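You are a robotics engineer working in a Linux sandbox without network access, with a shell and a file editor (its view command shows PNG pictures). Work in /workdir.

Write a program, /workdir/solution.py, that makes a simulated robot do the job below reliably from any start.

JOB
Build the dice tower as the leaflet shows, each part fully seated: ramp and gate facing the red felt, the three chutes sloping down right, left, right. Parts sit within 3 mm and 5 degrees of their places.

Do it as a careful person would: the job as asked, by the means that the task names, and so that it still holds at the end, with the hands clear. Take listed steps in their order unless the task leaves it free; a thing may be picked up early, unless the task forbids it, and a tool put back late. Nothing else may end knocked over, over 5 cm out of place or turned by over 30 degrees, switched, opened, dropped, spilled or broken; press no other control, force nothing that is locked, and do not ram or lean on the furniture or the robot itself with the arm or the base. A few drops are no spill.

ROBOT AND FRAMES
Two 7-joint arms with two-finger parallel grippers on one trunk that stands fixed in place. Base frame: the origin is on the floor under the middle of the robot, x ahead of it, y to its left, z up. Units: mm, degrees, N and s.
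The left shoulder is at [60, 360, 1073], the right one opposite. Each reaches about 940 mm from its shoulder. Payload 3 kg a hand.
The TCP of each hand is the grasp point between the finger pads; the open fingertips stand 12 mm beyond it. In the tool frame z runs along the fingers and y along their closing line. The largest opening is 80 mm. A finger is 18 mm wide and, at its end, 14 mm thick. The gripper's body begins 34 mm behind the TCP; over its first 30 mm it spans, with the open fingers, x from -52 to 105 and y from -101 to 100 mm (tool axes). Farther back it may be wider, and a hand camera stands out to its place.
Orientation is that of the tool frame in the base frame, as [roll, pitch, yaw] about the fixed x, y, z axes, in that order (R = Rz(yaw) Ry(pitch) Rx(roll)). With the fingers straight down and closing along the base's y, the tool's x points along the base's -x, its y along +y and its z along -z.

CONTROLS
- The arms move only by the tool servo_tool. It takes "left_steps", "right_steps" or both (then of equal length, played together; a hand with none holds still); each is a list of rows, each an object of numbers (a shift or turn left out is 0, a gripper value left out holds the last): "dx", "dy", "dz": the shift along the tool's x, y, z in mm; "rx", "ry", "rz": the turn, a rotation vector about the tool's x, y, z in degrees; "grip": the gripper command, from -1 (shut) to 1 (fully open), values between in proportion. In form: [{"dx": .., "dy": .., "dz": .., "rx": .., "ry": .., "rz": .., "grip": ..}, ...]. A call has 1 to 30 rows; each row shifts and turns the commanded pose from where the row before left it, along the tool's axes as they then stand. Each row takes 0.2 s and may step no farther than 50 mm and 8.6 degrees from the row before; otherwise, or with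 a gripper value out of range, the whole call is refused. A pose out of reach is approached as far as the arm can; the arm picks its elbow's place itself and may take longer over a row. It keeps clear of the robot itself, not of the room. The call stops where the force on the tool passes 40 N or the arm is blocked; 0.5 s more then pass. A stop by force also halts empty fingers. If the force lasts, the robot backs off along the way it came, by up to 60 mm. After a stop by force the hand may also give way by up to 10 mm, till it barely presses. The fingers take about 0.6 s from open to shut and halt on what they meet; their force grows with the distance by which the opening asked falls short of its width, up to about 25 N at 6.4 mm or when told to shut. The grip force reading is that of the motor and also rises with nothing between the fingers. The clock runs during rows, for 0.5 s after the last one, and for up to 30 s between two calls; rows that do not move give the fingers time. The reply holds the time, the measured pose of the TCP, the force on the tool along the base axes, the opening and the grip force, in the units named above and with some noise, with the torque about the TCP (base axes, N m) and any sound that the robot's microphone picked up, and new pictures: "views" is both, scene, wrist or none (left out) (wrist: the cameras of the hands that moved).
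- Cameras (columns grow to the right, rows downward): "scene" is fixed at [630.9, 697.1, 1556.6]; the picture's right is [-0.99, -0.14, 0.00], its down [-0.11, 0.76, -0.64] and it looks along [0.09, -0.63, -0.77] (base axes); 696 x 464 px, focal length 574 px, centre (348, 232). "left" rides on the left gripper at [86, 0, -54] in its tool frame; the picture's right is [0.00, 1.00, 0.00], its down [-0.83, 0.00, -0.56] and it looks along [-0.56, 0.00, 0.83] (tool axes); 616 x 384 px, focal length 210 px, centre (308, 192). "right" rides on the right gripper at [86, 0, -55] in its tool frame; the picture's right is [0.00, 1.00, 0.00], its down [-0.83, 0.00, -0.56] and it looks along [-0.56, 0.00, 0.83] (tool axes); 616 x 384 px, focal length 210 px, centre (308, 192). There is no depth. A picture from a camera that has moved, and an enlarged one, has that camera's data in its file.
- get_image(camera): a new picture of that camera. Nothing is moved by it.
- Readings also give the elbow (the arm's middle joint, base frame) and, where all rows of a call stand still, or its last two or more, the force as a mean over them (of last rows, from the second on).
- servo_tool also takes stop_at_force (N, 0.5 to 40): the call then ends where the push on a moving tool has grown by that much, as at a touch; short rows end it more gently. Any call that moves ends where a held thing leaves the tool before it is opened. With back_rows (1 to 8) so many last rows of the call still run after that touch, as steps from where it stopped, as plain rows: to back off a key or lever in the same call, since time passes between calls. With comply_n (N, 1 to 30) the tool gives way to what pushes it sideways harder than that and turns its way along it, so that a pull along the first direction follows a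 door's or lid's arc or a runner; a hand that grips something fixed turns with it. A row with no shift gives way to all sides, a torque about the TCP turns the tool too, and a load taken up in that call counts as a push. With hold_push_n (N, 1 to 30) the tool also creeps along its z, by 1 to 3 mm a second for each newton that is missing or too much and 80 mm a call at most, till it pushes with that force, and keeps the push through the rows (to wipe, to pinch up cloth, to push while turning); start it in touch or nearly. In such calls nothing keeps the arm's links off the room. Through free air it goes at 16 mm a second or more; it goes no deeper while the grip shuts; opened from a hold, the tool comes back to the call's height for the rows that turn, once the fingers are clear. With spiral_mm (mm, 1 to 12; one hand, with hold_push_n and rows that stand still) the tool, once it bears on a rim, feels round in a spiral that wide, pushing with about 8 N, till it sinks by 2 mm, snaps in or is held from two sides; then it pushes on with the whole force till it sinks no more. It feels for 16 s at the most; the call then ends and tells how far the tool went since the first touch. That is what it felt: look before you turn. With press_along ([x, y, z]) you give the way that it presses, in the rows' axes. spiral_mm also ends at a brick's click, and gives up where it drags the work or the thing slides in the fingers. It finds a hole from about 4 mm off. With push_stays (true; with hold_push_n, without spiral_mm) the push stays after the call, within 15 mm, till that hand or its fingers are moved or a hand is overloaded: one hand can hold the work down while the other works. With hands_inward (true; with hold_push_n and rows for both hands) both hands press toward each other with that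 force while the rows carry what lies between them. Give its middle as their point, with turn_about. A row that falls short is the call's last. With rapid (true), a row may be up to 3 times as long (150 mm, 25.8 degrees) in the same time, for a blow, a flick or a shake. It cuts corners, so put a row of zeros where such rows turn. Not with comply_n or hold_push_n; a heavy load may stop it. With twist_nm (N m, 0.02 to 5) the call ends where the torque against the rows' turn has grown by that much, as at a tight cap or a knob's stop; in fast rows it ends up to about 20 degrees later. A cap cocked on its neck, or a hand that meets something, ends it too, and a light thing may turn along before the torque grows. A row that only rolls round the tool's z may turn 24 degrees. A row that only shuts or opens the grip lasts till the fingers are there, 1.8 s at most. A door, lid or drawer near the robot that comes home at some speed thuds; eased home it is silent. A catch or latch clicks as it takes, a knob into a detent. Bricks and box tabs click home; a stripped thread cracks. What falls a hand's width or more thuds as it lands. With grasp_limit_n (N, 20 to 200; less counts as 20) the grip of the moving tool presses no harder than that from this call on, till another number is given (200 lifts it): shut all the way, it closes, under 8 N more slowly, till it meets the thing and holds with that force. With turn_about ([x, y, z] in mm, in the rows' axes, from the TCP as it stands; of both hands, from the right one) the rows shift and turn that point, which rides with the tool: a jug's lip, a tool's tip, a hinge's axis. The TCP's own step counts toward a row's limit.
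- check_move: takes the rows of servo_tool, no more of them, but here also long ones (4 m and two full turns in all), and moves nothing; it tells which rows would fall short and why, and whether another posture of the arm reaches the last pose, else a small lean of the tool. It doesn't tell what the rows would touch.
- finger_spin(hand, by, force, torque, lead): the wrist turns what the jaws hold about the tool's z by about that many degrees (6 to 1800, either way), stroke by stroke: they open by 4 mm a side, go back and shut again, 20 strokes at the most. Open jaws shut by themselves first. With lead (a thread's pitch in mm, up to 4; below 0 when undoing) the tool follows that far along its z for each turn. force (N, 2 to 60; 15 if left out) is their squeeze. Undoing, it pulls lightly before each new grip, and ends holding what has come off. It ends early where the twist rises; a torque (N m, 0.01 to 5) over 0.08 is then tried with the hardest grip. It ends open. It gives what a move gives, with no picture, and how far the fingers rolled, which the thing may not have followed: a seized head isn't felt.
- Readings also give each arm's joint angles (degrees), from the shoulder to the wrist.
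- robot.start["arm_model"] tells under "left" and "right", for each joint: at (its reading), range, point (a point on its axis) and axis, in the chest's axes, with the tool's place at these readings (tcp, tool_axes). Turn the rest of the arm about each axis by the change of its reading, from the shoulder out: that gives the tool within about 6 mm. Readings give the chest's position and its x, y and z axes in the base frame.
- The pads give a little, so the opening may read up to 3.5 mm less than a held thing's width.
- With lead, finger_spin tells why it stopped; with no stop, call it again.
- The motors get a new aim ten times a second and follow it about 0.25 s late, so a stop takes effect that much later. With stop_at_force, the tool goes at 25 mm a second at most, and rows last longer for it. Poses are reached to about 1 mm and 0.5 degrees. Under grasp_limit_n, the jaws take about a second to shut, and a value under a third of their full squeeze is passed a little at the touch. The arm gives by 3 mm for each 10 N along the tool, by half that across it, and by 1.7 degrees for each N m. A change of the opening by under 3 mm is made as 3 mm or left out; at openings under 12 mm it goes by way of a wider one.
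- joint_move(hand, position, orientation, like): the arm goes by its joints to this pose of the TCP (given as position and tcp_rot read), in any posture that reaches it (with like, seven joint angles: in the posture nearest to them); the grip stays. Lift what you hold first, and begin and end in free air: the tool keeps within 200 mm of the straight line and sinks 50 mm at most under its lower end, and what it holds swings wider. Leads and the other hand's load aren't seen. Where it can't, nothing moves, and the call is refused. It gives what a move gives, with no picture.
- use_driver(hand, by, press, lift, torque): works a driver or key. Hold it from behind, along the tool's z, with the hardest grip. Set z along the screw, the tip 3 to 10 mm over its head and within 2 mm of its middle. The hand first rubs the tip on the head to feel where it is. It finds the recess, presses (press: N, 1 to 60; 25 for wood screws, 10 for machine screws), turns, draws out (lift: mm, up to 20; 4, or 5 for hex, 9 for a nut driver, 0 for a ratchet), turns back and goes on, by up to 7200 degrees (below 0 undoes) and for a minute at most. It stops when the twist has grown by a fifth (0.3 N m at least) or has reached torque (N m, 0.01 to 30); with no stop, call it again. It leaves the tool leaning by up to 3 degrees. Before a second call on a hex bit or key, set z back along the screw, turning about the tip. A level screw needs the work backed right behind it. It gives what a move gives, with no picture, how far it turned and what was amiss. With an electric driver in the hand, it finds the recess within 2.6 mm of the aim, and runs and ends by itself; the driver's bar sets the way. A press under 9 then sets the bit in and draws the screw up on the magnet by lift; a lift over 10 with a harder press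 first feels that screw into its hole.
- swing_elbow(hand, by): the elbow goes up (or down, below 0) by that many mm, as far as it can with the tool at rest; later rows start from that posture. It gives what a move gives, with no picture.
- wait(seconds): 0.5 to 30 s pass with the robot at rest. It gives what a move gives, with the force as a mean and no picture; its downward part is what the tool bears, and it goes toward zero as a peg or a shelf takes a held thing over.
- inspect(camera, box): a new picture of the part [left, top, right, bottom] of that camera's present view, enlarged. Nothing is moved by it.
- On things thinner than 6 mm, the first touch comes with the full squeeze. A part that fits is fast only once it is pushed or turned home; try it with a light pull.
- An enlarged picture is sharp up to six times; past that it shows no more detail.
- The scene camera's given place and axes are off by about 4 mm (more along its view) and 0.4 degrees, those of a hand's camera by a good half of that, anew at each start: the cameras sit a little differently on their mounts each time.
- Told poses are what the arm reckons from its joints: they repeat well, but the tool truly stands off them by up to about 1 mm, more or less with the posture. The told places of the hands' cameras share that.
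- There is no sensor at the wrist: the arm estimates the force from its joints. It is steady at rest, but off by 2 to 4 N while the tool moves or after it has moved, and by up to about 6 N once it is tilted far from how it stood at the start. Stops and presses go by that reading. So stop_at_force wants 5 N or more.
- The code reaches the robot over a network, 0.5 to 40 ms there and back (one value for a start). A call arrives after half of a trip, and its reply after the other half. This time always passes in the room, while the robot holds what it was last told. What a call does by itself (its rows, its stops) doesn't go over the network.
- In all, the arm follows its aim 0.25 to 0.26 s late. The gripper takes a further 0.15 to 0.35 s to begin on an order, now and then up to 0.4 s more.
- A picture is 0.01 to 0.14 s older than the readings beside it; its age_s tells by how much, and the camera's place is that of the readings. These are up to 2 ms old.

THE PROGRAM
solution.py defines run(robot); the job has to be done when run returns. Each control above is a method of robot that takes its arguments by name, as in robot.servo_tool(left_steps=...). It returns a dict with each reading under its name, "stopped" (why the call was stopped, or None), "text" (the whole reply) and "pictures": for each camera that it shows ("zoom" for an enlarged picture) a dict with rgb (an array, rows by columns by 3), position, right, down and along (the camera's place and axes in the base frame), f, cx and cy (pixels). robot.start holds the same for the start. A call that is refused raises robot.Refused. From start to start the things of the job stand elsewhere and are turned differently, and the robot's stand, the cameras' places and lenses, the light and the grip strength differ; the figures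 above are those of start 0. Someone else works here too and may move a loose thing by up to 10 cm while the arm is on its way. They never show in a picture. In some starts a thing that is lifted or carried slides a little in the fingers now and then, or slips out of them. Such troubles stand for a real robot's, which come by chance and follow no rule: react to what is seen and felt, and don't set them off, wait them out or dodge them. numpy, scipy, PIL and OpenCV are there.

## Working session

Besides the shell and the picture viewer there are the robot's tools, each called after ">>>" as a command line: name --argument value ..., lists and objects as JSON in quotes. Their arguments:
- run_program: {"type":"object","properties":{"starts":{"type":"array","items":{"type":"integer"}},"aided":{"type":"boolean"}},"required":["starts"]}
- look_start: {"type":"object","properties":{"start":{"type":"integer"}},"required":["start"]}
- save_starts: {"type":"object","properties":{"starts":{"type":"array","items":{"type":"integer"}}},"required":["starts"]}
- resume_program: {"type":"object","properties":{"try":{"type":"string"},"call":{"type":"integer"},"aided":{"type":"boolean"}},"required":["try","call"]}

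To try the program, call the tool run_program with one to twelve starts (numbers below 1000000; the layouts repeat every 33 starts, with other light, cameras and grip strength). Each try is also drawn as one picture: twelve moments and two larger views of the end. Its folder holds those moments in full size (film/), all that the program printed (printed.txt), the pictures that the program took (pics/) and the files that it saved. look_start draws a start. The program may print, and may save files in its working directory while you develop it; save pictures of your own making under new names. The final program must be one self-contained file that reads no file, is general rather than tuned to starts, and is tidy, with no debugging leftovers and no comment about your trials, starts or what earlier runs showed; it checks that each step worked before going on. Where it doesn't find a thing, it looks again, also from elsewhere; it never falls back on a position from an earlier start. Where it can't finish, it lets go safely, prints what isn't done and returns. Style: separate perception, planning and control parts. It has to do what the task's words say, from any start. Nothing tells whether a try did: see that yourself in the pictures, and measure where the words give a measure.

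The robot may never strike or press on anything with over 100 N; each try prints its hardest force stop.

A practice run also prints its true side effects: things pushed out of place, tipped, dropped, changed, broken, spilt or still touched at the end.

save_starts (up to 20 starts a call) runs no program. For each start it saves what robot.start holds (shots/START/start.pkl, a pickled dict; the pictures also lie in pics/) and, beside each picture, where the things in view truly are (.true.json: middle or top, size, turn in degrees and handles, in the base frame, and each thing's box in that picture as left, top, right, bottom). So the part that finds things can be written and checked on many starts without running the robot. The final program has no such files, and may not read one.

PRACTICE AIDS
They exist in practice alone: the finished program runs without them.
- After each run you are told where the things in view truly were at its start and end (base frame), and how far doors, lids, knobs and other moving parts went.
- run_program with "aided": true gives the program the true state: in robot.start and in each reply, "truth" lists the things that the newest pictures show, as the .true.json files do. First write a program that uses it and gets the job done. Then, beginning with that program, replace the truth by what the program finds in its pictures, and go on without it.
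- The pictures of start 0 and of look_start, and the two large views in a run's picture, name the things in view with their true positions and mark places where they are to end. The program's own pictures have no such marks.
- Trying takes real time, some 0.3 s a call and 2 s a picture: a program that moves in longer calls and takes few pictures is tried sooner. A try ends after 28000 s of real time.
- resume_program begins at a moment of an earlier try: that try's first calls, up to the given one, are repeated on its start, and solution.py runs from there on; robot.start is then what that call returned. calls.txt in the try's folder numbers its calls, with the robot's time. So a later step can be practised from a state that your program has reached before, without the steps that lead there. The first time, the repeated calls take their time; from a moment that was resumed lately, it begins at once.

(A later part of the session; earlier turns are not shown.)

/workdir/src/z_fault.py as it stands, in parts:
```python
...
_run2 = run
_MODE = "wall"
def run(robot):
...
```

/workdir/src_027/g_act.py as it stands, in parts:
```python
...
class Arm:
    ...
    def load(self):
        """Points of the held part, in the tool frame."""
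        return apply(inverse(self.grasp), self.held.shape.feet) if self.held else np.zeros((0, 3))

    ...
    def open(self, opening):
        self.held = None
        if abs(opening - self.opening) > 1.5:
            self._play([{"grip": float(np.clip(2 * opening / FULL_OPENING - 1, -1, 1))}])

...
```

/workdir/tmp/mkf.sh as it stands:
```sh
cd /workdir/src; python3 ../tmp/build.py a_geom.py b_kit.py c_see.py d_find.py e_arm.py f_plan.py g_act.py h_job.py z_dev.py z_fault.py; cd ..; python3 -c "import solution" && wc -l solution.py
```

```bash
cd /workdir/runs; grep -n -A 30 "^FORCED crown" 029_start111/log.txt | cut -c1-330 | head -24; sed -n 395,440p 029_start116/log.txt | cut -c1-700
```

```text
559:FORCED crown True
560-CROWN crown [728.7 -47.4 761.1 y98.6 l0.2] right aside [0.0 25.5 20.5] lean 0 0 yaw 99 120
561-    #truth [('dice tower base', None, None), ('dice ramp', None, None), ('gatehouse', None, None), ('dice chute', None, None), ('tower storey', None, None), ('dice chute', None, None), ('tower storey', None, None), ('dice chute', None, None), ('tower crown', None, None), ('dice fence', None, None), ('dice tower work board', 
562-    #truth [('dice tower base', None, None), ('dice ramp', None, None), ('gatehouse', None, None), ('dice chute', None, None), ('tower storey', None, None), ('dice chute', None, None), ('tower storey', None, None), ('dice chute', None, None), ('tower crown', None, None), ('dice fence', None, None), ('dice tower work board', 
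563-    #truth [('dice tower base', None, None), ('dice ramp', None, None), ('gatehouse', None, None), ('dice chute', None, None), ('tower storey', None, None), ('dice chute', None, None), ('tower storey', None, None), ('dice chute', None, None), ('tower crown', None, None), ('dice fence', None, None), ('dice tower work board', 
564-    #truth [('dice tower base', None, None), ('dice ramp', None, None), ('gatehouse', None, None), ('dice chute', None, None), ('tower storey', None, None), ('dice chute', None, None), ('tower storey', None, None), ('dice chute', None, None), ('tower crown', None, None), ('dice fence', None, None), ('dice tower work board', 
565-   move r 22 [0.58 -0.12 0.16 -0.26 -0.17 -0.15]  [2.6 -1.0 -2.2] 76.4 [24 48 2 86 -3 46 -71]
566-    #truth [('dice tower base', None, None), ('dice ramp', None, None), ('gatehouse', None, None), ('dice chute', None, None), ('tower storey', None, None), ('dice chute', None, None), ('tower storey', None, None), ('dice chute', None, None), ('tower crown', None, None), ('dice fence', None, None), ('dice tower work board', 
567-    #259 get_image
568-    #truth [('dice tower base', None, None), ('dice ramp', None, None), ('gatehouse', None, None), ('dice chute', None, None), ('tower storey', None, None), ('dice chute', None, None), ('tower storey', None, None), ('dice chute', None, None), ('tower crown', None, None), ('dice fence', None, None), ('dice tower work board', 
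569-    #260 inspect
570-    #truth [('dice tower base', None, None), ('dice ramp', None, None), ('gatehouse', None, None), ('dice chute', None, None), ('tower storey', None, None), ('dice chute', None, None), ('tower storey', None, None), ('dice chute', None, None), ('tower crown', None, None), ('dice fence', None, None), ('dice tower work board', 
571-  part 0.89 [0.03 0.03 0.55 0.09 0.27 0.05]
572-  ways crown [0.0 -0.3] [0.0 -5.07]
573-    #truth [('dice tower base', None, None), ('dice ramp', None, None), ('gatehouse', None, None), ('dice chute', None, None), ('tower storey', None, None), ('dice chute', None, None), ('tower storey', None, None), ('dice chute', None, None), ('tower crown', None, None), ('dice fence', None, None), ('dice tower work board', 
574-   move r 12 [0.24 0.49 0.17 0.12 -0.17 0.3]  [-0.2 0.4 -0.2] 15.0 [24 53 2 84 -3 43 -72]
575-    #truth [('dice tower base', None, None), ('dice ramp', None, None), ('gatehouse', None, None), ('dice chute', None, None), ('tower storey', None, None), ('dice chute', None, None), ('tower storey', None, None), ('dice chute', None, None), ('tower crown', None, None), ('dice fence', None, None), ('dice tower work board', 
576-   shut 0.0 23.4 
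577-    #truth [('dice tower base', None, None), ('dice ramp', None, None), ('gatehouse', None, None), ('dice chute', None, None), ('tower storey', None, None), ('dice chute', None, None), ('tower storey', None, None), ('dice chute', None, None), ('tower crown', None, None), ('dice fence', None, None), ('dice tower work board', 
578-    #truth [('dice tower base', None, None), ('dice ramp', None, None), ('gatehouse', None, None), ('dice chute', None, None), ('tower storey', None, None), ('dice chute', None, None), ('tower storey', None, None), ('dice chute', None, None), ('tower crown', None, None), ('dice fence', None, None), ('dice tower work board', 
579-   move r 9 [-0.21 -0.63 -0.26 0.0 0.0 0.0]  [0.5 -1.1 -2.9] 15.0 [23 49 3 85 -3 47 -72]
580-TROUBLE the fingers didn't get hold of the crown
581-    #truth [('dice tower base', None, None), ('dice ramp', None, None), ('gatehouse', None, None), ('dice chute', None, None), ('tower storey', None, None), ('dice chute', None, None), ('tower storey', None, None), ('dice chute', None, None), ('tower crown', None, None), ('dice fence', None, None), ('dice tower work board', 
582-    #truth [('dice tower base', None, None), ('dice ramp', None, None), ('gatehouse', None, None), ('dice chute', None, None), ('tower storey', None, None), ('dice chute', None, None), ('tower storey', None, None), ('dice chute', None, None), ('tower crown', None, None), ('dice fence', None, None), ('dice tower work board', 
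    #185 inspect
    #truth [('dice tower base', None, None), ('dice ramp', None, None), ('gatehouse', None, None), ('dice chute', None, None), ('tower storey', None, None), ('dice chute', None, None), ('tower storey', None, None), ('dice chute', None, None), ('tower crown', None, None), ('dice fence', None, None), ('dice tower work board', None, None), ('dice tower leaflet', None, None), ('teal t-shirt', None, None)]
  in hand 0.67 0.82 1 [0.07 0.52 -0.28 -0.27 0.13 0.16]
    #truth [('dice tower base', None, None), ('dice ramp', None, None), ('gatehouse', None, None), ('dice chute', None, None), ('tower storey', None, None), ('dice chute', None, None), ('tower storey', None, None), ('dice chute', None, None), ('tower crown', None, None), ('dice fence', None, None), ('dice tower work board', None, None), ('dice tower leaflet', None, None), ('teal t-shirt', None, None)]
    #truth [('dice tower base', None, None), ('dice ramp', None, None), ('gatehouse', None, None), ('dice chute', None, None), ('tower storey', None, None), ('dice chute', None, None), ('tower storey', None, None), ('dice chute', None, None), ('tower crown', None, None), ('dice fence', None, None), ('dice tower work board', None, None), ('dice tower leaflet', None, None)]
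   move l 25 [0.21 0.29 0.63 -0.12 -0.0 0.01]  [0.2 0.2 -0.5] 4.4 [23 52 14 81 -14 50 -49]
    #188 inspect
    #truth [('dice tower base', None, None), ('dice ramp', None, None), ('gatehouse', None, None), ('dice chute', None, None), ('tower storey', None, None), ('dice chute', None, None), ('tower storey', None, None), ('dice chute', None, None), ('tower crown', None, None), ('dice fence', None, None), ('dice tower work board', None, None), ('dice tower leaflet', None, None)]
  in hand 0.82 0.6 1 [0.0 0.07 -0.03 -0.28 -0.01 0.12]
    #truth [('dice tower base', None, None), ('dice ramp', None, None), ('gatehouse', None, None), ('dice chute', None, None), ('tower storey', None, None), ('dice chute', None, None), ('tower storey', None, None), ('dice chute', None, None), ('tower crown', None, None), ('dice fence', None, None), ('dice tower work board', None, None), ('dice tower leaflet', None, None)]
   move l 12 [0.35 0.15 -0.37 -0.12 -0.28 -0.11]  [0.9 -0.1 0.0] 4.4 [24 55 13 79 -14 47 -49]
    #truth [('dice tower base', None, None), ('dice ramp', None, None), ('gatehouse', None, None), ('dice chute', None, None), ('tower storey', None, None), ('dice chute', None, None), ('tower storey', None, None), ('dice chute', None, None), ('tower crown', None, None), ('dice fence', None, None), ('dice tower work board', None, None), ('dice tower leaflet', None, None)]
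   move l 6 [0.05 -0.15 1.23 -0.02 0.02 0.19]  [0.5 0.9 2.7] 4.4 [24 56 13 79 -14 48 -49]
    #truth [('dice tower base', None, None), ('dice ramp', None, None), ('gatehouse', None, None), ('dice chute', None, None), ('tower storey', None, None), ('dice chute', None, None), ('tower storey', None, None), ('dice chute', None, None), ('tower crown', None, None), ('dice fence', None, None), ('dice tower work board', None, None), ('dice tower leaflet', None, None)]
    #truth [('dice tower base', None, None), ('dice ramp', None, None), ('gatehouse', None, None), ('dice chute', None, None), ('tower storey', None, None), ('dice chute', None, None), ('tower storey', None, None), ('dice chute', None, None), ('tower crown', None, None), ('dice fence', None, None), ('dice tower work board', None, None), ('dice tower leaflet', None, None)]
   move l 10 [-0.39 -0.1 1.47 0.0 0.0 0.0]  [1.0 0.5 -1.7] 15.3 [23 51 14 80 -13 51 -49]
    #193 inspect
    #truth [('dice tower base', None, None), ('dice ramp', None, None), ('gatehouse', None, None), ('dice chute', None, None), ('tower storey', None, None), ('dice chute', None, None), ('tower storey', None, None), ('dice chute', None, None), ('tower crown', None, None), ('dice fence', None, None), ('dice tower work board', None, None), ('dice tower leaflet', None, None)]
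  part 0.8 [0.26 -0.11 0.08 -0.09 -0.01 0.09]
FIRST STOREY storey [729.1 310.2 765.8 y173.5 l1.3] left final [0.0 -0.61 21.45] lean 9 10 yaw -97 179
    #truth [('dice tower base', None, None), ('dice ramp', None, None), ('gatehouse', None, None), ('dice chute', None, None), ('tower storey', None, None), ('dice chute', None, None), ('tower storey', None, None), ('dice chute', None, None), ('tower crown', None, None), ('dice fence', None, None), ('dice tower work board', None, None), ('dice tower leaflet', None, None)]
    #truth [('dice tower base', None, None), ('dice ramp', None, None), ('gatehouse', None, None), ('dice chute', None, None), ('tower storey', None, None), ('dice chute', None, None), ('tower storey', None, None), ('dice chute', None, None), ('tower crown', None, None), ('dice fence', None, None), ('dice tower work board', None, None), ('dice tower leaflet', None, None)]
    #truth [('dice tower base', None, None), ('dice ramp', None, None), ('gatehouse', None, None), ('dice chute', None, None), ('tower storey', None, None), ('dice chute', None, None), ('tower storey', None, None), ('dice chute', None, None), ('tower crown', None, None), ('dice fence', None, None), ('dice tower work board', None, None), ('dice tower leaflet', None, None)]
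    #truth [('dice tower base', None, None), ('dice ramp', None, None), ('gatehouse', None, None), ('dice chute', None, None), ('tower storey', None, None), ('dice chute', None, None), ('tower storey', None, None), ('dice chute', None, None), ('tower crown', None, None), ('dice fence', None, None), ('dice tower work board', None, None), ('teal t-shirt', None, None), ('dice tower leaflet', None, None)]
   move l 14 [-0.81 -0.02 -0.14 -0.01 -0.11 0.08]  [0.2 1.0 0.3] 15.3 [-1 41 7 98 -20 43 -77]
    #truth [('dice tower base', None, None), ('dice ramp', None, None), ('gatehouse', None, None), ('dice chute', None, None), ('tower storey', None, None), ('dice chute', None, None), ('tower storey', None, None), ('dice chute', None, None), ('tower crown', None, None), ('dice fence', None, None), ('dice tower work board', None, None), ('teal t-shirt', None, None), ('dice tower leaflet', None, None)]
    #199 get_image
    #truth [('dice tower base', None, None), ('dice ramp', None, None), ('gatehouse', None, None), ('dice chute', None, None), ('tower storey', None, None), ('dice chute', None, None), ('tower storey', None, None), ('dice chute', None, None), ('tower crown', None, None), ('dice fence', None, None), ('dice tower work board', None, None), ('teal t-shirt', None, None), ('dice tower leaflet', None, None)]
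  missing? storey 200 0.12999999523162842
TROUBLE the storey has been moved
    #truth [('dice tower base', None, None), ('dice ramp', None, None), ('gatehouse', None, None), ('dice chute', None, None), ('tower storey', None, None), ('dice chute', None, None), ('tower storey', None, None), ('dice chute', None, None), ('tower crown', None, None), ('dice fence', None, None), ('dice tower work board', None, None), ('teal t-shirt', None, None), ('dice tower leaflet', None, None)]
    #truth [('dice tower base', None, None), ('dice ramp', None, None), ('gatehouse', None, None), ('dice chute', None, None), ('tower storey', None, None), ('dice chute', None, None), ('tower storey', None, None), ('dice chute', None, None), ('tower crown', None, None), ('dice fence', None, None), ('dice tower work board', None, None), ('teal t-shirt', None, None), ('dice tower leaflet', None, None)]
   move l 6 [0.1 0.3 -0.34 0.1 -0.01 0.0]  [0.3 0.6 0.0] 75.8 [-1 37 8 99 -19 46 -78]
    #truth [('dice tower base', None, None), ('dice ramp', None, None), ('gatehouse', None, None), ('dice chute', None, None), ('tower storey', None, None), ('dice chute', None, None), ('tower storey', None, None), ('dice chute', None, None), ('tower crown', None, None), ('dice fence', None, None), ('dice tower work board', None, None), ('teal t-shirt', None, None), ('dice tower leaflet', None, None)]
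    #truth [('dice tower base', None, None), ('dice ramp', None, None), ('gatehouse', None, None), ('dice chute', None, None), ('tower storey', None, None), ('dice chute', None, None), ('tower storey', None, None), ('dice chute', None, None), ('tower crown', None, None), ('dice fence', None, None), ('dice tower work board', None, None), ('teal t-shirt', None, None), ('dice tower leaflet', None, None)]
    #truth [('dice tower base', None, None), ('dice ramp', None, None), ('gatehouse', None, None), ('dice chute', None, None), ('tower storey', None, None), ('dice chute', None, None), ('tower storey', None, None), ('dice chute', None, None), ('tower crown', None, None), ('dice fence', None, None), ('dice tower work board', None, None)]
   move l 15 [0.39 -0.05 -0.25 -0.1 -0.0 0.11]  [1.8 0.6 0.3] 79.8 [10 16 1 112 2 60 10]
    #205 get_image
    #truth [('dice tower base', None, None), ('dice ramp', None, None), ('gatehouse', None, None), ('dice chute', None, None), ('tower storey', None, None), ('dice chute', None, None), ('tower storey', None, None), ('dice chute', None, None), ('tower crown', None, None), ('dice fence', None, None), ('dice tower work board', None, None)]
    #truth [('dice tower base', None, None), ('dice ramp', None, None), ('gatehouse', None, None), ('dice chute', None, None), ('tower storey', None, None), ('dice chute', None, None), ('tower storey', None, None), ('dice chute', None, None), ('tower crown', None, None), ('dice fence', None, None), ('dice tower work board', None, None)]
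    #truth [('dice tower base', None, None), ('dice ramp', None, None), ('gatehouse', None, None), ('dice chute', None, None), ('tower storey', None, None), ('dice chute', None, None), ('tower storey', None, None), ('dice chute', None, None), ('tower crown', None, None), ('dice fence', None, None), ('dice tower work board', None, None), ('teal t-shirt', None, None), ('dice tower leaflet', None, None)]
   move l 15 [0.06 0.29 0.18 0.2 0.1 0.03]  [0.3 0.7 0.0] 79.8 [4 28 6 99 -21 58 -68]
    #208 get_image
    #truth [('dice tower base', None, None), ('dice ramp', None, None), ('gatehouse', None, None), ('dice chute', None, None), ('tower storey', None, None), ('dice chute', None, None), ('tower storey', None, None), ('dice chute', None, None), ('tower crown', None, None), ('dice fence', None, None), ('dice tower work board', None, None), ('teal t-shirt', None, None), ('dice tower leaflet', None, None)]
    #truth [('dice tower base', None, None), ('dice ramp', None, None), ('gatehouse', None, None), ('dice chute', None, None), ('tower storey', None, None), ('dice chute', None, None), ('tower storey', None, None), ('dice chute', None, None), ('tower crown', None, None), ('dice fence', None, None), ('dice tower work board', None, None), ('teal t-shirt', None, None), ('dice tower leaflet', None, None)]
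    #truth [('dice tower base', None, None), ('dice ramp', None, None), ('gatehouse', None, None), ('dice chute', None, None), ('tower storey', None, None), ('dice chute', None, None), ('tower storey', None, None), ('dice chute', None, None), ('tower crown', None, None), ('dice fence', None, None), ('dice tower work board', None, None), ('dice tower leaflet', None, None), ('teal t-shirt', None, None)]
```

```bash
cd /workdir/tmp; sed -i '/#truth/d' ../src/z_dev.py; cat > v9.py <<'EOF'
import pickle, sys, numpy as np, cv2
from PIL import Image
def pics(run, idx):
    start, calls, snaps = pickle.load(open(f'/workdir/runs/{run}/calls.pkl','rb'))
    out=[]
    for i in idx:
        for n,p in calls[i][2]['pictures'].items(): out.append(np.asarray(p['rgb'],np.uint8))
    return out, calls
a,c=pics('029_start111',[259,260])
for i in range(260,268):
    n,k,r=c[i]; print(i,n,str(k)[:80],r.get('right_position'),r.get('right_grip_width'),r.get('right_grasp_force'),[ (t.get('name'),{x:t[x] for x in t if x not in('name','box')}) for t in r.get('truth',[]) if 'crown' in t['name']][:1] if i in(260,264) else '')
del c
b,c=pics('029_start116',[193,199])
for i in (193,199): print([ {x:t[x] for x in t if x in('top','middle','centre','center','position')} for t in c[i][2]['truth'] if 'storey' in t['name']])
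im=np.vstack([np.hstack([cv2.resize(x,(616,384)) for x in a]),np.hstack([cv2.resize(x,(616,384)) for x in b])])
Image.fromarray(im).save('/workdir/tmp/v9.png')
EOF
python v9.py
```

```text
260 inspect {'camera': 'right', 'box': [144, 136, 391, 290]} None None None [('tower crown', {'centre': [729.0, -48.0, 762.0], 'size': [56.0, 56.0, 26.0], 'yaw': -81.0, 'tilt': 0, 'foot_top_z': [749.0, 775.0]})]
261 servo_tool {'right_steps': [{'dx': -0.09011228802970095, 'dy': 0.10565794587648725, 'dz': 3 [703.8, -50.7, 769.4] 15.0 0.1 
262 servo_tool {'right_steps': [{'grip': -1.0}]} [703.6, -50.8, 769.2] 0.0 23.4 
263 servo_tool {'right_steps': [{'grip': -0.625}]} [703.6, -50.8, 769.2] 15.0 0.0 
264 servo_tool {'right_steps': [{'dx': 0.0, 'dy': 0.0, 'dz': -5.666415600823029, 'rx': -7.93015 [703.6, -51.4, 808.6] 15.0 0.0 [('tower crown', {'centre': [753.0, -142.0, 762.0], 'size': [56.0, 56.0, 26.0], 'yaw': -80.0, 'tilt': 0, 'foot_top_z': [749.0, 775.0]})]
265 check_move {'right_steps': [{'dx': 0.0, 'dy': 0.19566306650290244, 'dz': -37.3685515602607, None None None 
266 servo_tool {'right_steps': [{'dx': 0.0, 'dy': 0.16305171766487092, 'dz': -31.14029963574376 [703.1, -52.3, 996.1] 15.0 0.1 
267 servo_tool {'right_steps': [{'grip': 1.0}]} [703.1, -52.2, 996.0] 80.0 0.1 
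[{'centre': [690.0, -43.0, 767.0]}, {'centre': [728.0, 311.0, 767.0]}]
[{'centre': [690.0, -43.0, 767.0]}, {'centre': [700.0, 220.0, 767.0]}]
```

View /workdir/tmp/v9.png

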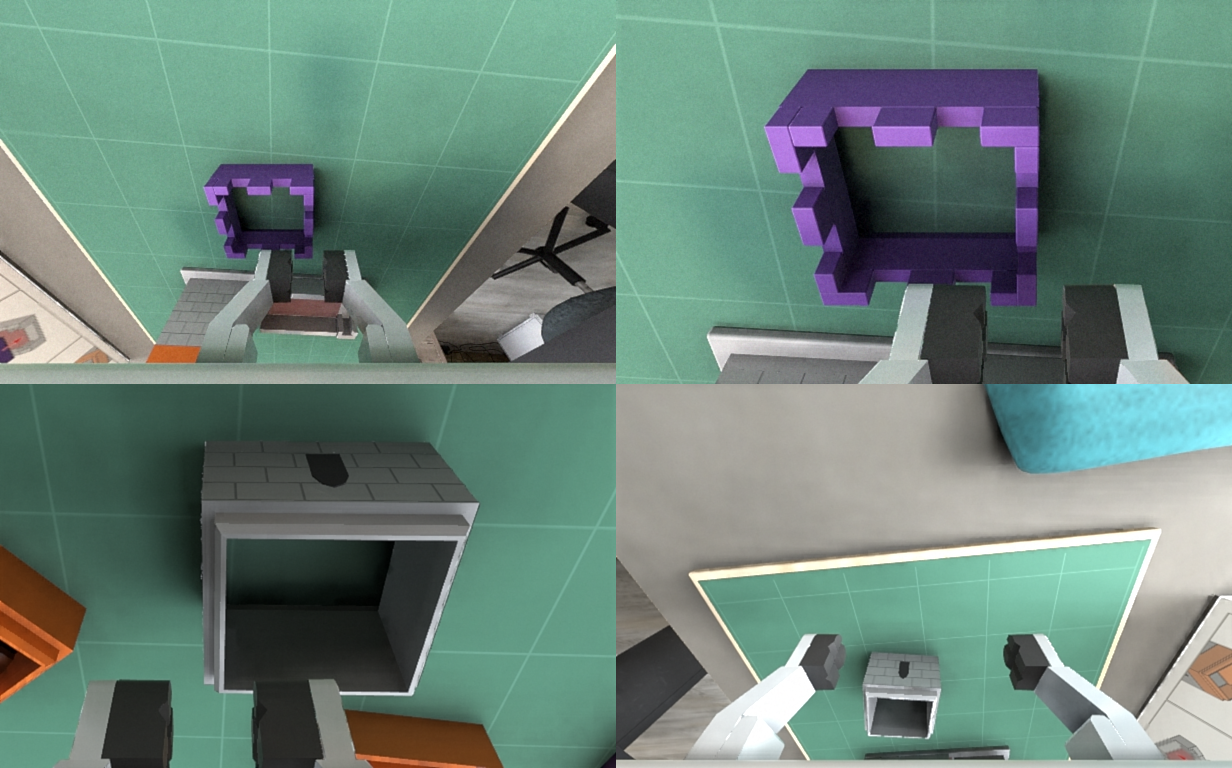

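```bash
cd /workdir/runs; cat 024_start116/printed.txt; echo ---; cat 024_start111/printed.txt; echo ---; for r in 024_* 025_* 026_* 027_*; do echo -n "$r: "; grep -c slipped $r/printed.txt; done | awk '{printf "%s%s ", $1,$2}'; sed -i 's/^_MODE = "wall"/_MODE = "drop"/' ../src/z_fault.py; bash ../tmp/mkf.sh
```

```text
---
Looking again: a part slipped out of the fingers
---
024_start111:1 024_start112:0 024_start113:0 024_start114:0 024_start115:1 024_start116:0 024_start117:0 024_start118:0 024_start119:0 024_start120:2 024_start121:0 024_start122:1 025_start123:0 025_start124:0 025_start125:0 025_start126:0 025_start127:0 025_start128:1 025_start129:0 025_start131:1 025_start132:0 025_start133:2 025_start134:2 025_start163:0 026_start135:0 026_start136:0 026_start137:0 026_start138:2 026_start139:1 026_start140:0 026_start141:0 026_start142:2 026_start143:0 026_start144:5 026_start145:0 026_start146:0 027_start137:0 027_start143:0 027_start147:0 027_start148:0 027_start149:0 027_start150:1 027_start151:3 027_start152:0 027_start153:0 027_start154:0 027_start155:3 027_start156:0 2118 solution.py
```

>>> run_program --starts '[112,113,117,119,150,124]' --aided true

```text
start 112: the program ran to its end; ended at 652 s after 399 calls; force stops 0; side effects: none; picture: runs/030_start112/film.png
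truly, at the start (base frame, mm): dice tower base middle [702.0, 66.0, 760.0], turned -92.0 degrees; dice ramp middle [570.0, 185.0, 765.0], turned -101.0 degrees; gatehouse middle [765.0, -169.0, 777.0], turned 19.0 degrees; dice chute middle [690.0, 161.0, 761.0], turned -94.0 degrees; tower storey middle [806.0, 173.0, 767.0], turned -85.0 degrees; dice chute middle [667.0, -179.0, 761.0], turned 144.0 degrees; tower storey middle [825.0, 275.0, 767.0], turned -10.0 degrees; dice chute middle [604.0, -46.0, 761.0], turned 4.0 degrees; tower crown middle [698.0, -22.0, 762.0], turned 6.0 degrees; dice fence middle [701.0, 313.0, 763.0], turned -61.0 degrees; dice tower work board middle [705.0, 66.0, 744.0], turned -92.0 degrees
truly, at the end (base frame, mm): dice tower base middle [703.0, 66.0, 760.0], turned -92.0 degrees; dice ramp middle [750.0, 64.0, 770.0], turned -92.0 degrees; gatehouse middle [750.0, 64.0, 782.0], turned -92.0 degrees; dice chute middle [750.0, 64.0, 817.0], turned -92.0 degrees; tower storey middle [676.0, 66.0, 772.0], turned -3.0 degrees; dice chute middle [667.0, -179.0, 761.0], turned 144.0 degrees; tower storey middle [750.0, 64.0, 841.0], turned -92.0 degrees; dice chute middle [750.0, 64.0, 865.0], turned 88.0 degrees; tower crown middle [698.0, -22.0, 762.0], turned 6.0 degrees; dice fence middle [701.0, 313.0, 763.0], turned -61.0 degrees
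Looking again: injected drop
Looking again: no second storey in sight and in reach
Looking again: no second storey in sight and in reach
Looking again: no second storey in sight and in reach
Looking again: no second storey in sight and in reach
Looking again: no second storey in sight and in reach
Not done: second storey, third chute, crown, fence

start 113: the program ran to its end; ended at 580 s after 372 calls; force stops 0; side effects: none; picture: runs/030_start113/film.png
truly, at the start (base frame, mm): dice tower base middle [712.0, 80.0, 760.0], turned -90.0 degrees; dice ramp middle [569.0, 137.0, 765.0], turned -20.0 degrees; gatehouse middle [812.0, -148.0, 777.0], turned -141.0 degrees; dice chute middle [715.0, 190.0, 761.0], turned -95.0 degrees; tower storey middle [813.0, 190.0, 767.0], turned -83.0 degrees; dice chute middle [684.0, -196.0, 761.0], turned -67.0 degrees; tower storey middle [799.0, 333.0, 767.0], turned -73.0 degrees; dice chute middle [562.0, -34.0, 761.0], turned 165.0 degrees; tower crown middle [732.0, -14.0, 762.0], turned 83.0 degrees; dice fence middle [693.0, 286.0, 763.0], turned -54.0 degrees; dice tower work board middle [715.0, 80.0, 744.0], turned -90.0 degrees
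truly, at the end (base frame, mm): dice tower base middle [713.0, 80.0, 760.0], turned -90.0 degrees; dice ramp middle [761.0, 79.0, 770.0], turned -90.0 degrees; gatehouse middle [761.0, 79.0, 782.0], turned -90.0 degrees; dice chute middle [761.0, 79.0, 817.0], turned -90.0 degrees; tower storey middle [761.0, 79.0, 889.0], turned -90.0 degrees; dice chute middle [761.0, 79.0, 913.0], turned -90.0 degrees; tower storey middle [761.0, 79.0, 841.0], turned 0.0 degrees; dice chute middle [761.0, 79.0, 865.0], turned 90.0 degrees; tower crown middle [761.0, 79.0, 932.0], turned -90.0 degrees; dice fence middle [641.0, 80.0, 768.0], turned -90.0 degrees
Looking again: injected drop
Looking again: injected drop

start 117: the program ran to its end; ended at 795 s after 465 calls; force stops 0; side effects: none; picture: runs/030_start117/film.png
truly, at the start (base frame, mm): dice tower base middle [712.0, 80.0, 760.0], turned -90.0 degrees; dice ramp middle [546.0, 182.0, 763.0], turned 55.0 degrees; gatehouse middle [813.0, -35.0, 777.0], turned -96.0 degrees; dice chute middle [715.0, 190.0, 761.0], turned -95.0 degrees; tower storey middle [813.0, 190.0, 767.0], turned -83.0 degrees; dice chute middle [721.0, -212.0, 758.0], turned -179.0 degrees; tower storey middle [589.0, 316.0, 767.0], turned -100.0 degrees; dice chute middle [584.0, -85.0, 761.0], turned 163.0 degrees; tower crown middle [699.0, -129.0, 762.0], turned -84.0 degrees; dice fence middle [757.0, 313.0, 763.0], turned -20.0 degrees; dice tower work board middle [715.0, 80.0, 744.0], turned -90.0 degrees
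truly, at the end (base frame, mm): dice tower base middle [713.0, 80.0, 760.0], turned -90.0 degrees; dice ramp middle [761.0, 80.0, 770.0], turned -90.0 degrees; gatehouse middle [760.0, 80.0, 782.0], turned -90.0 degrees; dice chute middle [760.0, 80.0, 817.0], turned -90.0 degrees; tower storey middle [681.0, 81.0, 772.0], turned -90.0 degrees; dice chute middle [760.0, 80.0, 865.0], turned 90.0 degrees; tower storey middle [760.0, 80.0, 841.0], turned 90.0 degrees; dice chute middle [706.0, 126.0, 778.0], turned 71.0 degrees; tower crown middle [699.0, -129.0, 762.0], turned -84.0 degrees; dice fence middle [757.0, 313.0, 763.0], turned -20.0 degrees
Looking again: injected drop
Looking again: the ramp has been moved
Looking again: injected drop
Looking again: no second storey in sight and in reach
Looking again: no second storey in sight and in reach
Looking again: no second storey in sight and in reach
Looking again: no second storey in sight and in reach
Looking again: no second storey in sight and in reach
Not done: second storey, third chute, crown, fence

start 119: the program ran to its end; ended at 773 s after 455 calls; force stops 0; side effects: none; picture: runs/030_start119/film.png
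truly, at the start (base frame, mm): dice tower base middle [723.0, 71.0, 760.0], turned -90.0 degrees; dice ramp middle [594.0, 119.0, 765.0], turned -152.0 degrees; gatehouse middle [813.0, -140.0, 777.0], turned 108.0 degrees; dice chute middle [718.0, 192.0, 761.0], turned -52.0 degrees; tower storey middle [841.0, 278.0, 767.0], turned -115.0 degrees; dice chute middle [671.0, -181.0, 761.0], turned 113.0 degrees; tower storey middle [570.0, 274.0, 767.0], turned -124.0 degrees; dice chute middle [564.0, -120.0, 761.0], turned 37.0 degrees; tower crown middle [731.0, -34.0, 762.0], turned 18.0 degrees; dice fence middle [832.0, 340.0, 763.0], turned 173.0 degrees; dice tower work board middle [725.0, 71.0, 744.0], turned -90.0 degrees
truly, at the end (base frame, mm): dice tower base middle [723.0, 71.0, 760.0], turned -90.0 degrees; dice ramp middle [771.0, 71.0, 770.0], turned -90.0 degrees; gatehouse middle [771.0, 71.0, 782.0], turned -90.0 degrees; dice chute middle [770.0, 71.0, 865.0], turned 90.0 degrees; tower storey middle [771.0, 71.0, 841.0], turned -90.0 degrees; dice chute middle [678.0, 72.0, 798.0], turned 92.0 degrees; tower storey middle [697.0, 72.0, 772.0], turned 90.0 degrees; dice chute middle [771.0, 71.0, 817.0], turned -90.0 degrees; tower crown middle [732.0, -34.0, 762.0], turned 18.0 degrees; dice fence middle [832.0, 340.0, 763.0], turned 173.0 degrees
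Looking again: injected drop
Looking again: injected drop
Looking again: no second storey in sight and in reach
Looking again: no second storey in sight and in reach
Looking again: no second storey in sight and in reach
Looking again: no second storey in sight and in reach
Looking again: no second storey in sight and in reach
Not done: second storey, third chute, crown, fence

start 150: the program ran to its end; ended at 849 s after 488 calls; force stops 0; side effects: none; picture: runs/030_start150/film.png
truly, at the start (base frame, mm): dice tower base middle [712.0, 80.0, 760.0], turned -90.0 degrees; dice ramp middle [546.0, 182.0, 763.0], turned 55.0 degrees; gatehouse middle [813.0, -35.0, 777.0], turned -96.0 degrees; dice chute middle [715.0, 190.0, 761.0], turned -95.0 degrees; tower storey middle [813.0, 190.0, 767.0], turned -83.0 degrees; dice chute middle [721.0, -212.0, 758.0], turned -179.0 degrees; tower storey middle [589.0, 316.0, 767.0], turned -100.0 degrees; dice chute middle [584.0, -85.0, 761.0], turned 163.0 degrees; tower crown middle [699.0, -129.0, 762.0], turned -84.0 degrees; dice fence middle [757.0, 313.0, 763.0], turned -20.0 degrees; dice tower work board middle [715.0, 80.0, 744.0], turned -90.0 degrees
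truly, at the end (base frame, mm): dice tower base middle [713.0, 80.0, 760.0], turned -90.0 degrees; dice ramp middle [760.0, 80.0, 770.0], turned -90.0 degrees; gatehouse middle [760.0, 80.0, 782.0], turned -90.0 degrees; dice chute middle [760.0, 80.0, 865.0], turned 90.0 degrees; tower storey middle [760.0, 80.0, 889.0], turned -90.0 degrees; dice chute middle [761.0, 80.0, 913.0], turned -90.0 degrees; tower storey middle [760.0, 80.0, 841.0], turned 90.0 degrees; dice chute middle [760.0, 80.0, 817.0], turned -90.0 degrees; tower crown middle [761.0, 80.0, 932.0], turned -180.0 degrees; dice fence middle [640.0, 80.0, 768.0], turned -90.0 degrees
Looking again: injected drop
Looking again: the chute has been moved
Looking again: injected drop
Looking again: a part slipped out of the fingers

start 124: the program ran to its end; ended at 794 s after 471 calls; force stops 0; side effects: none; picture: runs/030_start124/film.png
truly, at the start (base frame, mm): dice tower base middle [762.0, 80.0, 760.0], turned -90.0 degrees; dice ramp middle [594.0, 262.0, 763.0], turned 75.0 degrees; gatehouse middle [835.0, -182.0, 777.0], turned 70.0 degrees; dice chute middle [752.0, 201.0, 761.0], turned 80.0 degrees; tower storey middle [772.0, 290.0, 767.0], turned 6.0 degrees; dice chute middle [733.0, -120.0, 761.0], turned -177.0 degrees; tower storey middle [887.0, 318.0, 767.0], turned -36.0 degrees; dice chute middle [607.0, -56.0, 761.0], turned -24.0 degrees; tower crown middle [765.0, -35.0, 762.0], turned -85.0 degrees; dice fence middle [577.0, 66.0, 748.0], turned -126.0 degrees; dice tower work board middle [765.0, 80.0, 744.0], turned -90.0 degrees
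truly, at the end (base frame, mm): dice tower base middle [762.0, 80.0, 760.0], turned -90.0 degrees; dice ramp middle [810.0, 81.0, 770.0], turned -90.0 degrees; gatehouse middle [810.0, 80.0, 782.0], turned -90.0 degrees; dice chute middle [809.0, 80.0, 865.0], turned 90.0 degrees; tower storey middle [810.0, 80.0, 841.0], turned -90.0 degrees; dice chute middle [809.0, 80.0, 913.0], turned -90.0 degrees; tower storey middle [809.0, 80.0, 889.0], turned 90.0 degrees; dice chute middle [810.0, 80.0, 817.0], turned -90.0 degrees; tower crown middle [809.0, 80.0, 932.0], turned -90.0 degrees; dice fence middle [689.0, 80.0, 768.0], turned 90.0 degrees
Looking again: injected drop
Looking again: injected drop
Looking again: no second storey in sight and in reach
```

```bash
cd /workdir/runs; for r in 030_start112 030_start117 030_start119 030_start124; do echo == $r; grep -v "^    #" $r/log.txt | grep -A 400 "^DROP second storey" | grep -E "DROP|TROUBLE|found|stock|aside|final" | cut -c1-150 | head -16; done; cat ../tmp/t150.py; sed -n 1,140p ../src/d_find.py
```

```text
== 030_start112
== 030_start117
== 030_start119
== 030_start124
DROP second storey [-8.22958195e+01  1.17133513e+01 -7.76536258e-02]
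TROUBLE injected drop
 found crown [764.9 -35.2 762.9 y94.9 l0.1] [0.78 0.56]
 found fence [575.3 67.0 744.9 y-123.8 l89.6] [0.79 0.65]
 found chute [732.7 -120.4 761.8 y-177.1 l0.8] [0.75 0.65 0.59 0.65]
stock 5 3 [762.9 80.1 761.5 y-90.0 l0.3]
TROUBLE no second storey in sight and in reach
 found crown [765.0 -35.4 763.0 y95.0 l0.4] [0.76 0.56]
 found fence [575.4 66.8 744.6 y55.7 l89.3] [0.77 0.66]
 found chute [732.8 -120.2 761.8 y-177.1 l0.6] [0.72 0.62 0.57 0.62]
 found storey [731.7 80.7 780.4 y170.9 l18.8] [0.71]
stock 5 4 [762.9 79.9 761.3 y-90.0 l0.4]
SECOND STOREY storey [731.7 80.7 780.4 y170.9 l18.8] left aside [1.2 -25.5 27.29] lean 27 20 yaw -12 -120
SECOND STOREY storey [652.6 199.9 768.1 y60.1 l0.3] left final [0.0 -0.61 21.45] lean 10 10 yaw -30 180
THIRD CHUTE chute [732.8 -120.2 761.8 y-177.1 l0.6] left final [0.0 -13.2 19.29] lean 19 20 yaw -87 0
CROWN crown [765.0 -35.4 763.0 y95.0 l0.4] left final [0.0 -1.2 19.29] lean 20 20 yaw -175 -180
from dev import *
from f_plan import *
st=rec('028_start150')[0]
for name in ('027_start150_1','027_start150_2'):
    w,P,_=load_sv(name); print(name,find_base_again(P,w),ps(w.base.pose),LOG[-1])
    coming=[Body(CROWN,w.place(LEAFLET_STEPS[7]))]; LOG.clear()
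    print([is_missing(b,P,w.tower+coming) for b in w.built],LOG,[np.round(match_score([b],P,w.tower),2).tolist() for b in w.built])
    w.loose=find_loose_parts([CROWN,FENCE],P,w,120)
    for sc,b in sorted(CANDS,key=lambda c:-c[0])[:6]: print('  %.2f'%sc,b.shape.name,b.middle.round(),'yaw %.0f lean %.0f'%(yaw_of(b.pose),lean_of(b.pose)))
    pl=Planner(st,w); print(pl.next_transfer())
    if name[-1]=='1': sheet([crop(p,np.array([700,80,775.]),70,300) for p in P],4)
from c_see import *
#--


# ======================================================================================
# Perception: telling look-alike poses apart
# ======================================================================================

def cover_score(body, pictures, others):
    """How well the pixels that the body covers agree with those of its colour round it."""
    both = either = 0.0
    for picture in pictures:
        pixels = picture.project(apply(body.pose, body.shape.corners))
        low, high = np.maximum(pixels.min(0) - 3, 3), np.minimum(pixels.max(0) + 3, picture.size - 4)
        if (high - low).min() < 8:
            continue
        pixels = np.stack(np.meshgrid(*np.linspace(low, high, 28).T), -1)
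        suits = sample(picture.colour(body.shape.colour) * (1 - picture.colour("table")), pixels).ravel()
        rays = picture.rays(pixels).reshape(-1, 3)
        depth = body.cast(picture.origin, rays)[0]
        seen = picture.sees(picture.origin + rays * np.minimum(depth, 1000)[:, None], others)
        both += (suits * np.isfinite(depth))[seen].sum()
        either += np.maximum(suits, np.isfinite(depth))[seen].sum()
    return both / max(either, 1.0)


def is_missing(body, pictures, others):
    """Whether the pictures plainly show something else where the body should be."""
    points, suits = apply(body.pose, body.shape.core), []
    for picture in pictures:
        colours = np.max([picture.colour(name) for name in set(body.shape.paint)], 0)
        suits += list(sample(colours, picture.project(points)[None])[0, picture.sees(points, besides(others, body))])
    if len(suits) > 80 and np.mean(suits) < 0.65: log("  missing?", body.shape.name, len(suits), np.mean(suits))  # DEV
    return len(suits) > 80 and np.mean(suits) < 0.45


def count_standing(world, pictures):
    """How many of the built parts are still there. Those under one that plainly shows are, seen or not."""
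    coming = [Body(step.shape, world.place(step)) for step in LEAFLET_STEPS[len(world.built):][:1]]
    stack = [body for body in world.built if body.shape is not FENCE]
    shown = [number for number, body in enumerate(stack) if match_score([body], pictures, world.tower)[0] > 0.5]
    for number in range(max(shown, default=0), len(world.built)):
        if is_missing(world.built[number], pictures, world.tower + coming):
            return number
    return len(world.built)


def look_alikes(shape):
    """The turns that leave a part's outline much the same but not the part; first of all, no turn."""
    if shape in (FENCE, CROWN):
        return [np.eye(4), shift(z=shape.size[2]) @ turn("x", 180)]
    return [turn("z", yaw) for yaw in range(0, 360, 90 if shape.folds == 1 else 360)]


def likenesses(body, pictures, others):
    """From 0 to 1, how well the pictures bear out each look-alike of the body."""
    others = besides(others, body)
    ways = [Body(body.shape, body.pose @ way) for way in look_alikes(body.shape)]
    shares, counts = np.transpose([match_score([way], pictures, others) for way in ways])
    edges = 0.35 + (shares - 0.35) * counts / max(counts.mean(), 1)
    covers = [cover_score(way, pictures, others) for way in ways]
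    if body.shape.colour == "grey":  # the table that shows through an opening is grey as well
        covers = max(covers)
    return (edges + covers) / 2


def take_likeliest(body, pictures, others):
    """Turns the body to the look-alike that all looks so far bear out best. Returns its likeness in these pictures."""
    scores = likenesses(body, pictures, others)
    support = body.support + scores
    best = support.argmax()
    log("  ways", body.shape.name, scores - scores.max(), (support - support.max()) * 10) if len(scores) > 1 and len(pictures) == 1 else None  # DEV
    body.pose, body.support = body.pose @ look_alikes(body.shape)[best], np.roll(support, -best)
    return scores[best]


def is_plain(body):
    """Whether the looks so far leave no doubt which way round the body lies."""
    return np.all(body.support[0] - body.support[1:] > 0.015)


# ======================================================================================
# Perception: finding the board, the base and the leaflet
# ======================================================================================

def layer(xs, ys, z):
    return np.stack(np.meshgrid(xs, ys, [z], indexing="ij"), -1)[:, :, 0]


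def level_grid(middle, half, cell, z):
    return layer(*[m + np.arange(-h, h + cell / 2, cell) for m, h in zip(middle[:2], np.broadcast_to(half, 2))], z)


def balance_on_room(picture):
    """First guess at a camera's colour cast: the room is nearly grey."""
    red, blue = picture.chroma()
    plain = np.abs(red + blue) < 0.25
    if plain.any():
        picture.camera.cast = np.array([np.median(red[plain]), np.median(blue[plain])]) - ROOM_CHROMA


def balance_on_board(pictures, world):
    """Takes the cameras' colour casts from the mat, and the table's colour from round it."""
    grid = level_grid(world.board.middle, 340, 6, world.board.top)
    beyond = world.beyond(grid)
    for camera in {picture.camera for picture in pictures}:
        mat, table = [], []
        for picture in (picture for picture in pictures if picture.camera is camera):
            pixels = picture.project(grid)
            chroma, seen = sample(np.dstack(picture.chroma()), pixels), picture.contains(pixels)
            mat.append(chroma[seen & (beyond < -10) & (sample(picture.colour("green"), pixels) > 0.3)])
            table.append(chroma[seen & (np.abs(beyond - 32) < 18) & (sample(picture.colour("grey"), pixels) > 0.3)])
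        if min(sum(map(len, mat)), sum(map(len, table))) > 100:
            camera.cast = np.median(np.vstack(mat), 0) - MAT_CHROMA
            camera.table = np.median(np.vstack(table), 0)


def find_patch(pictures, colour, size, middle, half, heights, cell):
    """Pose of the level rectangle of that size which best explains that colour in the pictures, or None."""
    offsets = level_grid((0, 0), cell * (np.hypot(*size) // (2 * cell) + 1), cell, 0)[..., :2]
    stamps = {yaw: np.clip((size / 2 - np.abs(offsets @ turn("z", yaw)[:2, :2])).min(-1) / cell + 0.5, 0, 1)
              for yaw in range(0, 180, 4)}
    best_score, best = 0.0, None
    for z in heights:
        grid = level_grid(middle, half, cell, z)
        votes = np.zeros(grid.shape[:2], np.float32)
        for picture in pictures:
            pixels, depth = picture.project(grid), np.maximum(apply(inverse(picture.pose), grid)[..., 2], 50)
            area = max(picture.origin[2] - z, 0) * picture.focal ** 2 / depth ** 3
            votes += (sample(picture.colour(colour), pixels) - 0.35) * area * picture.contains(pixels)
        for yaw, stamp in stamps.items():
            scores = cv2.filter2D(votes, -1, stamp, borderType=cv2.BORDER_CONSTANT)
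            if scores.max() > best_score:
                best_score, best = scores.max(), shift(*grid.reshape(-1, 3)[scores.argmax()]) @ turn("z", yaw)
    return best


def find_board_roughly(pictures):
    where = find_patch(pictures, "green", BOARD.size[:2], (750, 0), (450, 700), range(600, 900, 15), 12)
    return None if where is None else Body(BOARD, where)
```

```bash
cd /workdir/runs; for r in 030_start112 030_start117 030_start119; do echo == $r; grep -v "^    #" $r/log.txt | grep -A 400 "^DROP" | grep -E "DROP|TROUBLE|found storey|stock|aside|final" | cut -c1-130 | head -14; done; cat ../tmp/dev.py | head -70; ls ../tmp/*.py | xargs -n1 basename | tr '\n' ' '; sed -n 205,240p ../src/d_find.py
```

```text
== 030_start112
DROP first storey [-9.26811856e+01 -2.15687604e+00 -7.04666515e-02]
TROUBLE injected drop
 found storey [825.1 274.3 765.0 y169.9 l1.4] [0.63]
stock 3 5 [703.1 65.2 760.2 y-91.6 l0.2]
FIRST STOREY storey [825.1 274.3 765.0 y169.9 l1.4] left final [-0.61 0.0 21.45] lean 10 10 yaw -10 -92
SECOND CHUTE chute [603.9 -47.2 761.3 y4.7 l0.8] left final [0.0 0.0 16.5] lean 1 0 yaw -175 -92
TROUBLE no second storey in sight and in reach
stock 5 3 [703.0 65.1 759.7 y-91.7 l0.3]
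TROUBLE no second storey in sight and in reach
stock 5 3 [702.8 65.1 759.7 y-91.7 l0.3]
TROUBLE no second storey in sight and in reach
stock 5 3 [702.9 65.1 759.8 y-91.7 l0.3]
TROUBLE no second storey in sight and in reach
 found storey [981.1 496.3 769.1 y-169.9 l22.5] [0.45]
== 030_start117
DROP first storey [-7.89343940e+01 -1.11781561e+01 -3.92252532e-02]
TROUBLE injected drop
 found storey [589.8 316.8 768.9 y170.4 l0.9] [0.6]
stock 3 5 [713.7 80.6 762.4 y-89.9 l0.2]
FIRST STOREY storey [589.8 316.8 768.9 y170.4 l0.9] left final [0.0 -0.61 21.45] lean 9 10 yaw -10 -180
SECOND CHUTE chute [584.0 -84.6 762.4 y162.7 l0.1] left final [0.0 0.0 16.5] lean 0 0 yaw -17 -90
TROUBLE the ramp has been moved
stock 4 4 [713.7 80.5 762.3 y-90.0 l0.3]
SECOND CHUTE chute [584.0 -84.7 762.1 y162.7 l0.9] left final [0.0 0.0 16.5] lean 1 0 yaw -107 -180
DROP second chute [-64.49063677  13.14630022  -0.34430604]
TROUBLE injected drop
stock 4 4 [713.7 80.6 762.5 y-90.0 l0.3]
SECOND CHUTE chute [721.4 -212.6 757.7 y-179.1 l12.4] right final [0.0 1.2 16.29] lean 32 20 yaw -89 -180
TROUBLE no second storey in sight and in reach
== 030_start119
DROP first storey [-76.00655     -5.15387354  -0.16040992]
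TROUBLE injected drop
 found storey [841.6 278.2 766.4 y154.7 l0.5] [0.7]
stock 3 5 [723.4 71.2 760.5 y-90.0 l0.1]
FIRST STOREY storey [841.6 278.2 766.4 y154.7 l0.5] left final [0.0 11.39 21.45] lean 10 10 yaw -25 0
SECOND CHUTE chute [670.3 -180.3 761.3 y113.2 l0.3] left final [1.2 0.0 16.29] lean 20 20 yaw -67 -90
DROP second chute [-8.35593425e+01  2.41796143e+00 -2.12611044e-02]
TROUBLE injected drop
stock 4 4 [723.4 71.2 760.4 y-90.1 l0.1]
SECOND CHUTE chute [718.2 192.3 760.8 y-51.5 l0.4] left final [0.0 12.61 16.45] lean 10 10 yaw -142 0
TROUBLE no second storey in sight and in reach
stock 5 3 [723.0 71.0 760.5 y-90.1 l0.2]
TROUBLE no second storey in sight and in reach
stock 5 3 [723.3 71.0 760.4 y-90.1 l0.3]
import sys,glob,pickle,time
sys.path.insert(0,'/workdir/src')
from c_see import *
def overlay(bodies,pic,others=(),sc=1.,crop=None):
    im=cv2.resize(np.ascontiguousarray(pic.rgb[...,::-1]).astype(np.uint8),None,fx=sc,fy=sc,interpolation=cv2.INTER_CUBIC)
    for m in match_edges(bodies,[pic],others,.7):
        lk=agreement(m.offsets,m.strengths,np.maximum(.8*m.pixel,.35)).max(1)
        for p,l in zip(pic.project(m.points),lk): cv2.circle(im,tuple(np.round(((p+.5)*sc-.5)*16).astype(int)),12,(0,255,255) if l>.4 else (0,0,255),-1,cv2.LINE_AA,4)
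    return im
def sheet(ims,cols=3,out='/workdir/tmp/m.png'):
    ims=list(ims)
    while len(ims)%cols: ims.append(ims[0]*0)
    cv2.imwrite(out,np.vstack([np.hstack(ims[i:i+cols]) for i in range(0,len(ims),cols)]))
def ps(T): return f"[{T[0,3]:.2f} {T[1,3]:.2f} {T[2,3]:.2f}] yaw {yaw_of(T):.2f} lean {lean_of(T):.2f}"
def load(i):
    d=pickle.load(open(sorted(glob.glob(f'/workdir/runs/*_start{i}/survey.pkl'))[-1],'rb'))
    cams={c:Camera() for c in ('left','right','scene')}
    d['P0']=[Picture(d['start']['pictures'][c],cams[c]) for c in cams]
    d['wide']=[Picture(p,cams[p['hand']],p['tool'],80) for p in d['pics'] if p['tag']=='wide']
    d['zoom']=[Picture(p,cams[p['hand']],p['tool'],80) for p in d['pics'] if p['tag']=='base']
    d['cams']=cams
    return d
def crop(p,point,half=50,out=220,img=None):
    u=p.project(point); q=apply(inverse(p.pose),point); h=half*p.focal/q[2]
    M=np.array([[out/2/h,0,out/2-u[0]*out/2/h],[0,out/2/h,out/2-u[1]*out/2/h]])
    return cv2.warpAffine((p.rgb[...,::-1] if img is None else img).astype(np.uint8),M,(out,out),flags=cv2.INTER_CUBIC)

_cache={}
def rec(run):
    if run not in _cache:
        _cache.clear(); _cache[run]=pickle.load(open(glob.glob(f'/workdir/runs/{run}/calls.pkl')[0],'rb'))
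    return _cache[run]
SH={s.name:s for s in (BASE,BOARD,RAMP,GATEHOUSE,CHUTE,STOREY,CROWN,FENCE)}
def state(run,i):
    """world, picture, arm-dict as they were when picture i was taken"""
    st,calls,snaps=rec(run); s=snaps[i]
    def b(x):
        if x is None: return None
        y=Body(SH[x[0]] if isinstance(x[0],str) else Blocks(x[0]),x[1].copy()); y.support=x[2]; return y
    w=World(b(s['board'])); w.base=b(s['base']); w.leaflet=b(s['leaflet']); w.built=[b(x) for x in s['built']]; w.loose=[b(x) for x in s['loose']]
    a=s['arms'].get(calls[i][1]['camera'])
    if a: a=dict(a,held=None if a['held'] is None else w.loose[a['held']])
    return w,pic(run,i),a
def pic(run,i,like=None):
    st,calls,snaps=rec(run); h=calls[i][1]['camera']; c=Camera(); data=list(calls[i][2]['pictures'].values())[0]
    if h=='scene': return Picture(data,c)
    a=snaps[i]['arms'][h]; m=snaps[like or i]['arms'][h]; c.mount,c.cast,c.table=m['mount'],m['cast'],m['table']
    return Picture(data,c,a['tool'],a['opening'])
def unpack(d):
    c=Camera(); c.mount,c.cast,c.table=d['mount'],d['cast'],d['table']
    return Body(SH[d['name']],d['pose'].copy()),Picture(d['data'],c,d['tool'],d['opening']),[Body(SH[n],p) for n,p in d['tower']]
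def load_sv(name):
    d=pickle.load(open(f'/workdir/tmp/sv/{name}.pkl','rb')); s=d['snap']
    def b(x):
        if x is None: return None
        return Body(SH[x[0]] if isinstance(x[0],str) else Blocks(x[0]),x[1].copy())
    w=World(b(s['board'])); w.base=b(s['base']); w.leaflet=b(s['leaflet']); w.built=[b(x) for x in s['built']]; w.loose=[b(x) for x in s['loose']]
    cams={}
    for h,m in s['arms'].items():
        c=cams[h]=Camera(); c.mount,c.cast,c.table=m['mount'],m['cast'],m['table']
    return w,[Picture(p['data'],cams[p['hand']],p['tool'],p['opening']) for p in d['pics']],d['truth']
build.py clean.py clean_019.py clean_025.py clean_027.py col.py dev.py dg.py dg2.py e1.py e2.py e3.py e4.py e5.py ed.py f1.py f2.py f3.py fk.py g.py g1.py g2.py g3.py g4.py g5.py h1.py h2.py h3.py lib0.py lo.py mc.py mc2.py mem.py mem2.py mem3.py mkhand.py mksv.py mksv2.py mkw.py mkw2.py mont.py ok.py p1.py p2.py p3.py p4.py p5.py pl.py pl2.py replay.py shapefit.py sheet.py survey.py t1.py t150.py t2.py t3.py t4.py t5.py t6.py t7.py t8.py t9.py tr.py truth.py u1.py u2.py u3.py u4.py u5.py u6.py u7.py u8.py u9.py v1.py v2.py v3.py v4.py v5.py v6.py v7.py v9.py vs.py wr.py     right, left = np.percentile(local[np.abs(local[:, 0]) < 4, 1], (3, 97))
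    foot = (board.top - frame[2, 3]) / frame[2, 2] - 10
    return Body(Blocks([box((-4, 4), (right - 55, left + 55), (z, z + 8)) for z in foot + np.arange(0, 340, 8)]), frame)


# ======================================================================================
# Perception: finding the parts
# ======================================================================================

class Evidence:
    """How surely the cells of a space hold each part colour, or an edge: it must show so from all sides."""

    CELL, KINDS = 3.0, ("orange", "purple", "grey", "edge")

    def __init__(self, pictures, world, middle, half, top):
        self.relief, self.level = Relief(world.board, world.tower), world.board.top
        self.low = np.r_[middle[:2] - half, self.level - 15]
        xs, ys, zs = (np.arange(low, high, self.CELL) for low, high in zip(self.low, np.r_[middle[:2] + half, top]))
        shares = np.zeros((len(self.KINDS), len(xs), len(ys), len(zs)), np.float32)
        views = np.zeros(shares.shape[1:], np.float32)
        inner = np.s_[1:-1]  # the outermost cells stay empty: they stand for all that lies beyond
        for picture in pictures:
            votes, telling = self._votes(picture), self._telling(picture, world.tower)
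            for level in range(len(zs))[inner]:
                pixels = picture.project(layer(xs[inner], ys[inner], zs[level]))
                weights = sample(telling, pixels) * picture.contains(pixels)
                shares[:, inner, inner, level] += np.moveaxis(sample(votes, pixels), 2, 0) * weights
                views[inner, inner, level] += weights
        shares /= np.maximum(views, 3)
        self.cells = dict(zip(self.KINDS, shares.clip(0, 1, out=shares)))

    @staticmethod
    def _telling(picture, known):
        """1 for the pixels that show neither the hand nor one of the known bodies."""
        telling = picture.unblocked()
        for body in known:
```

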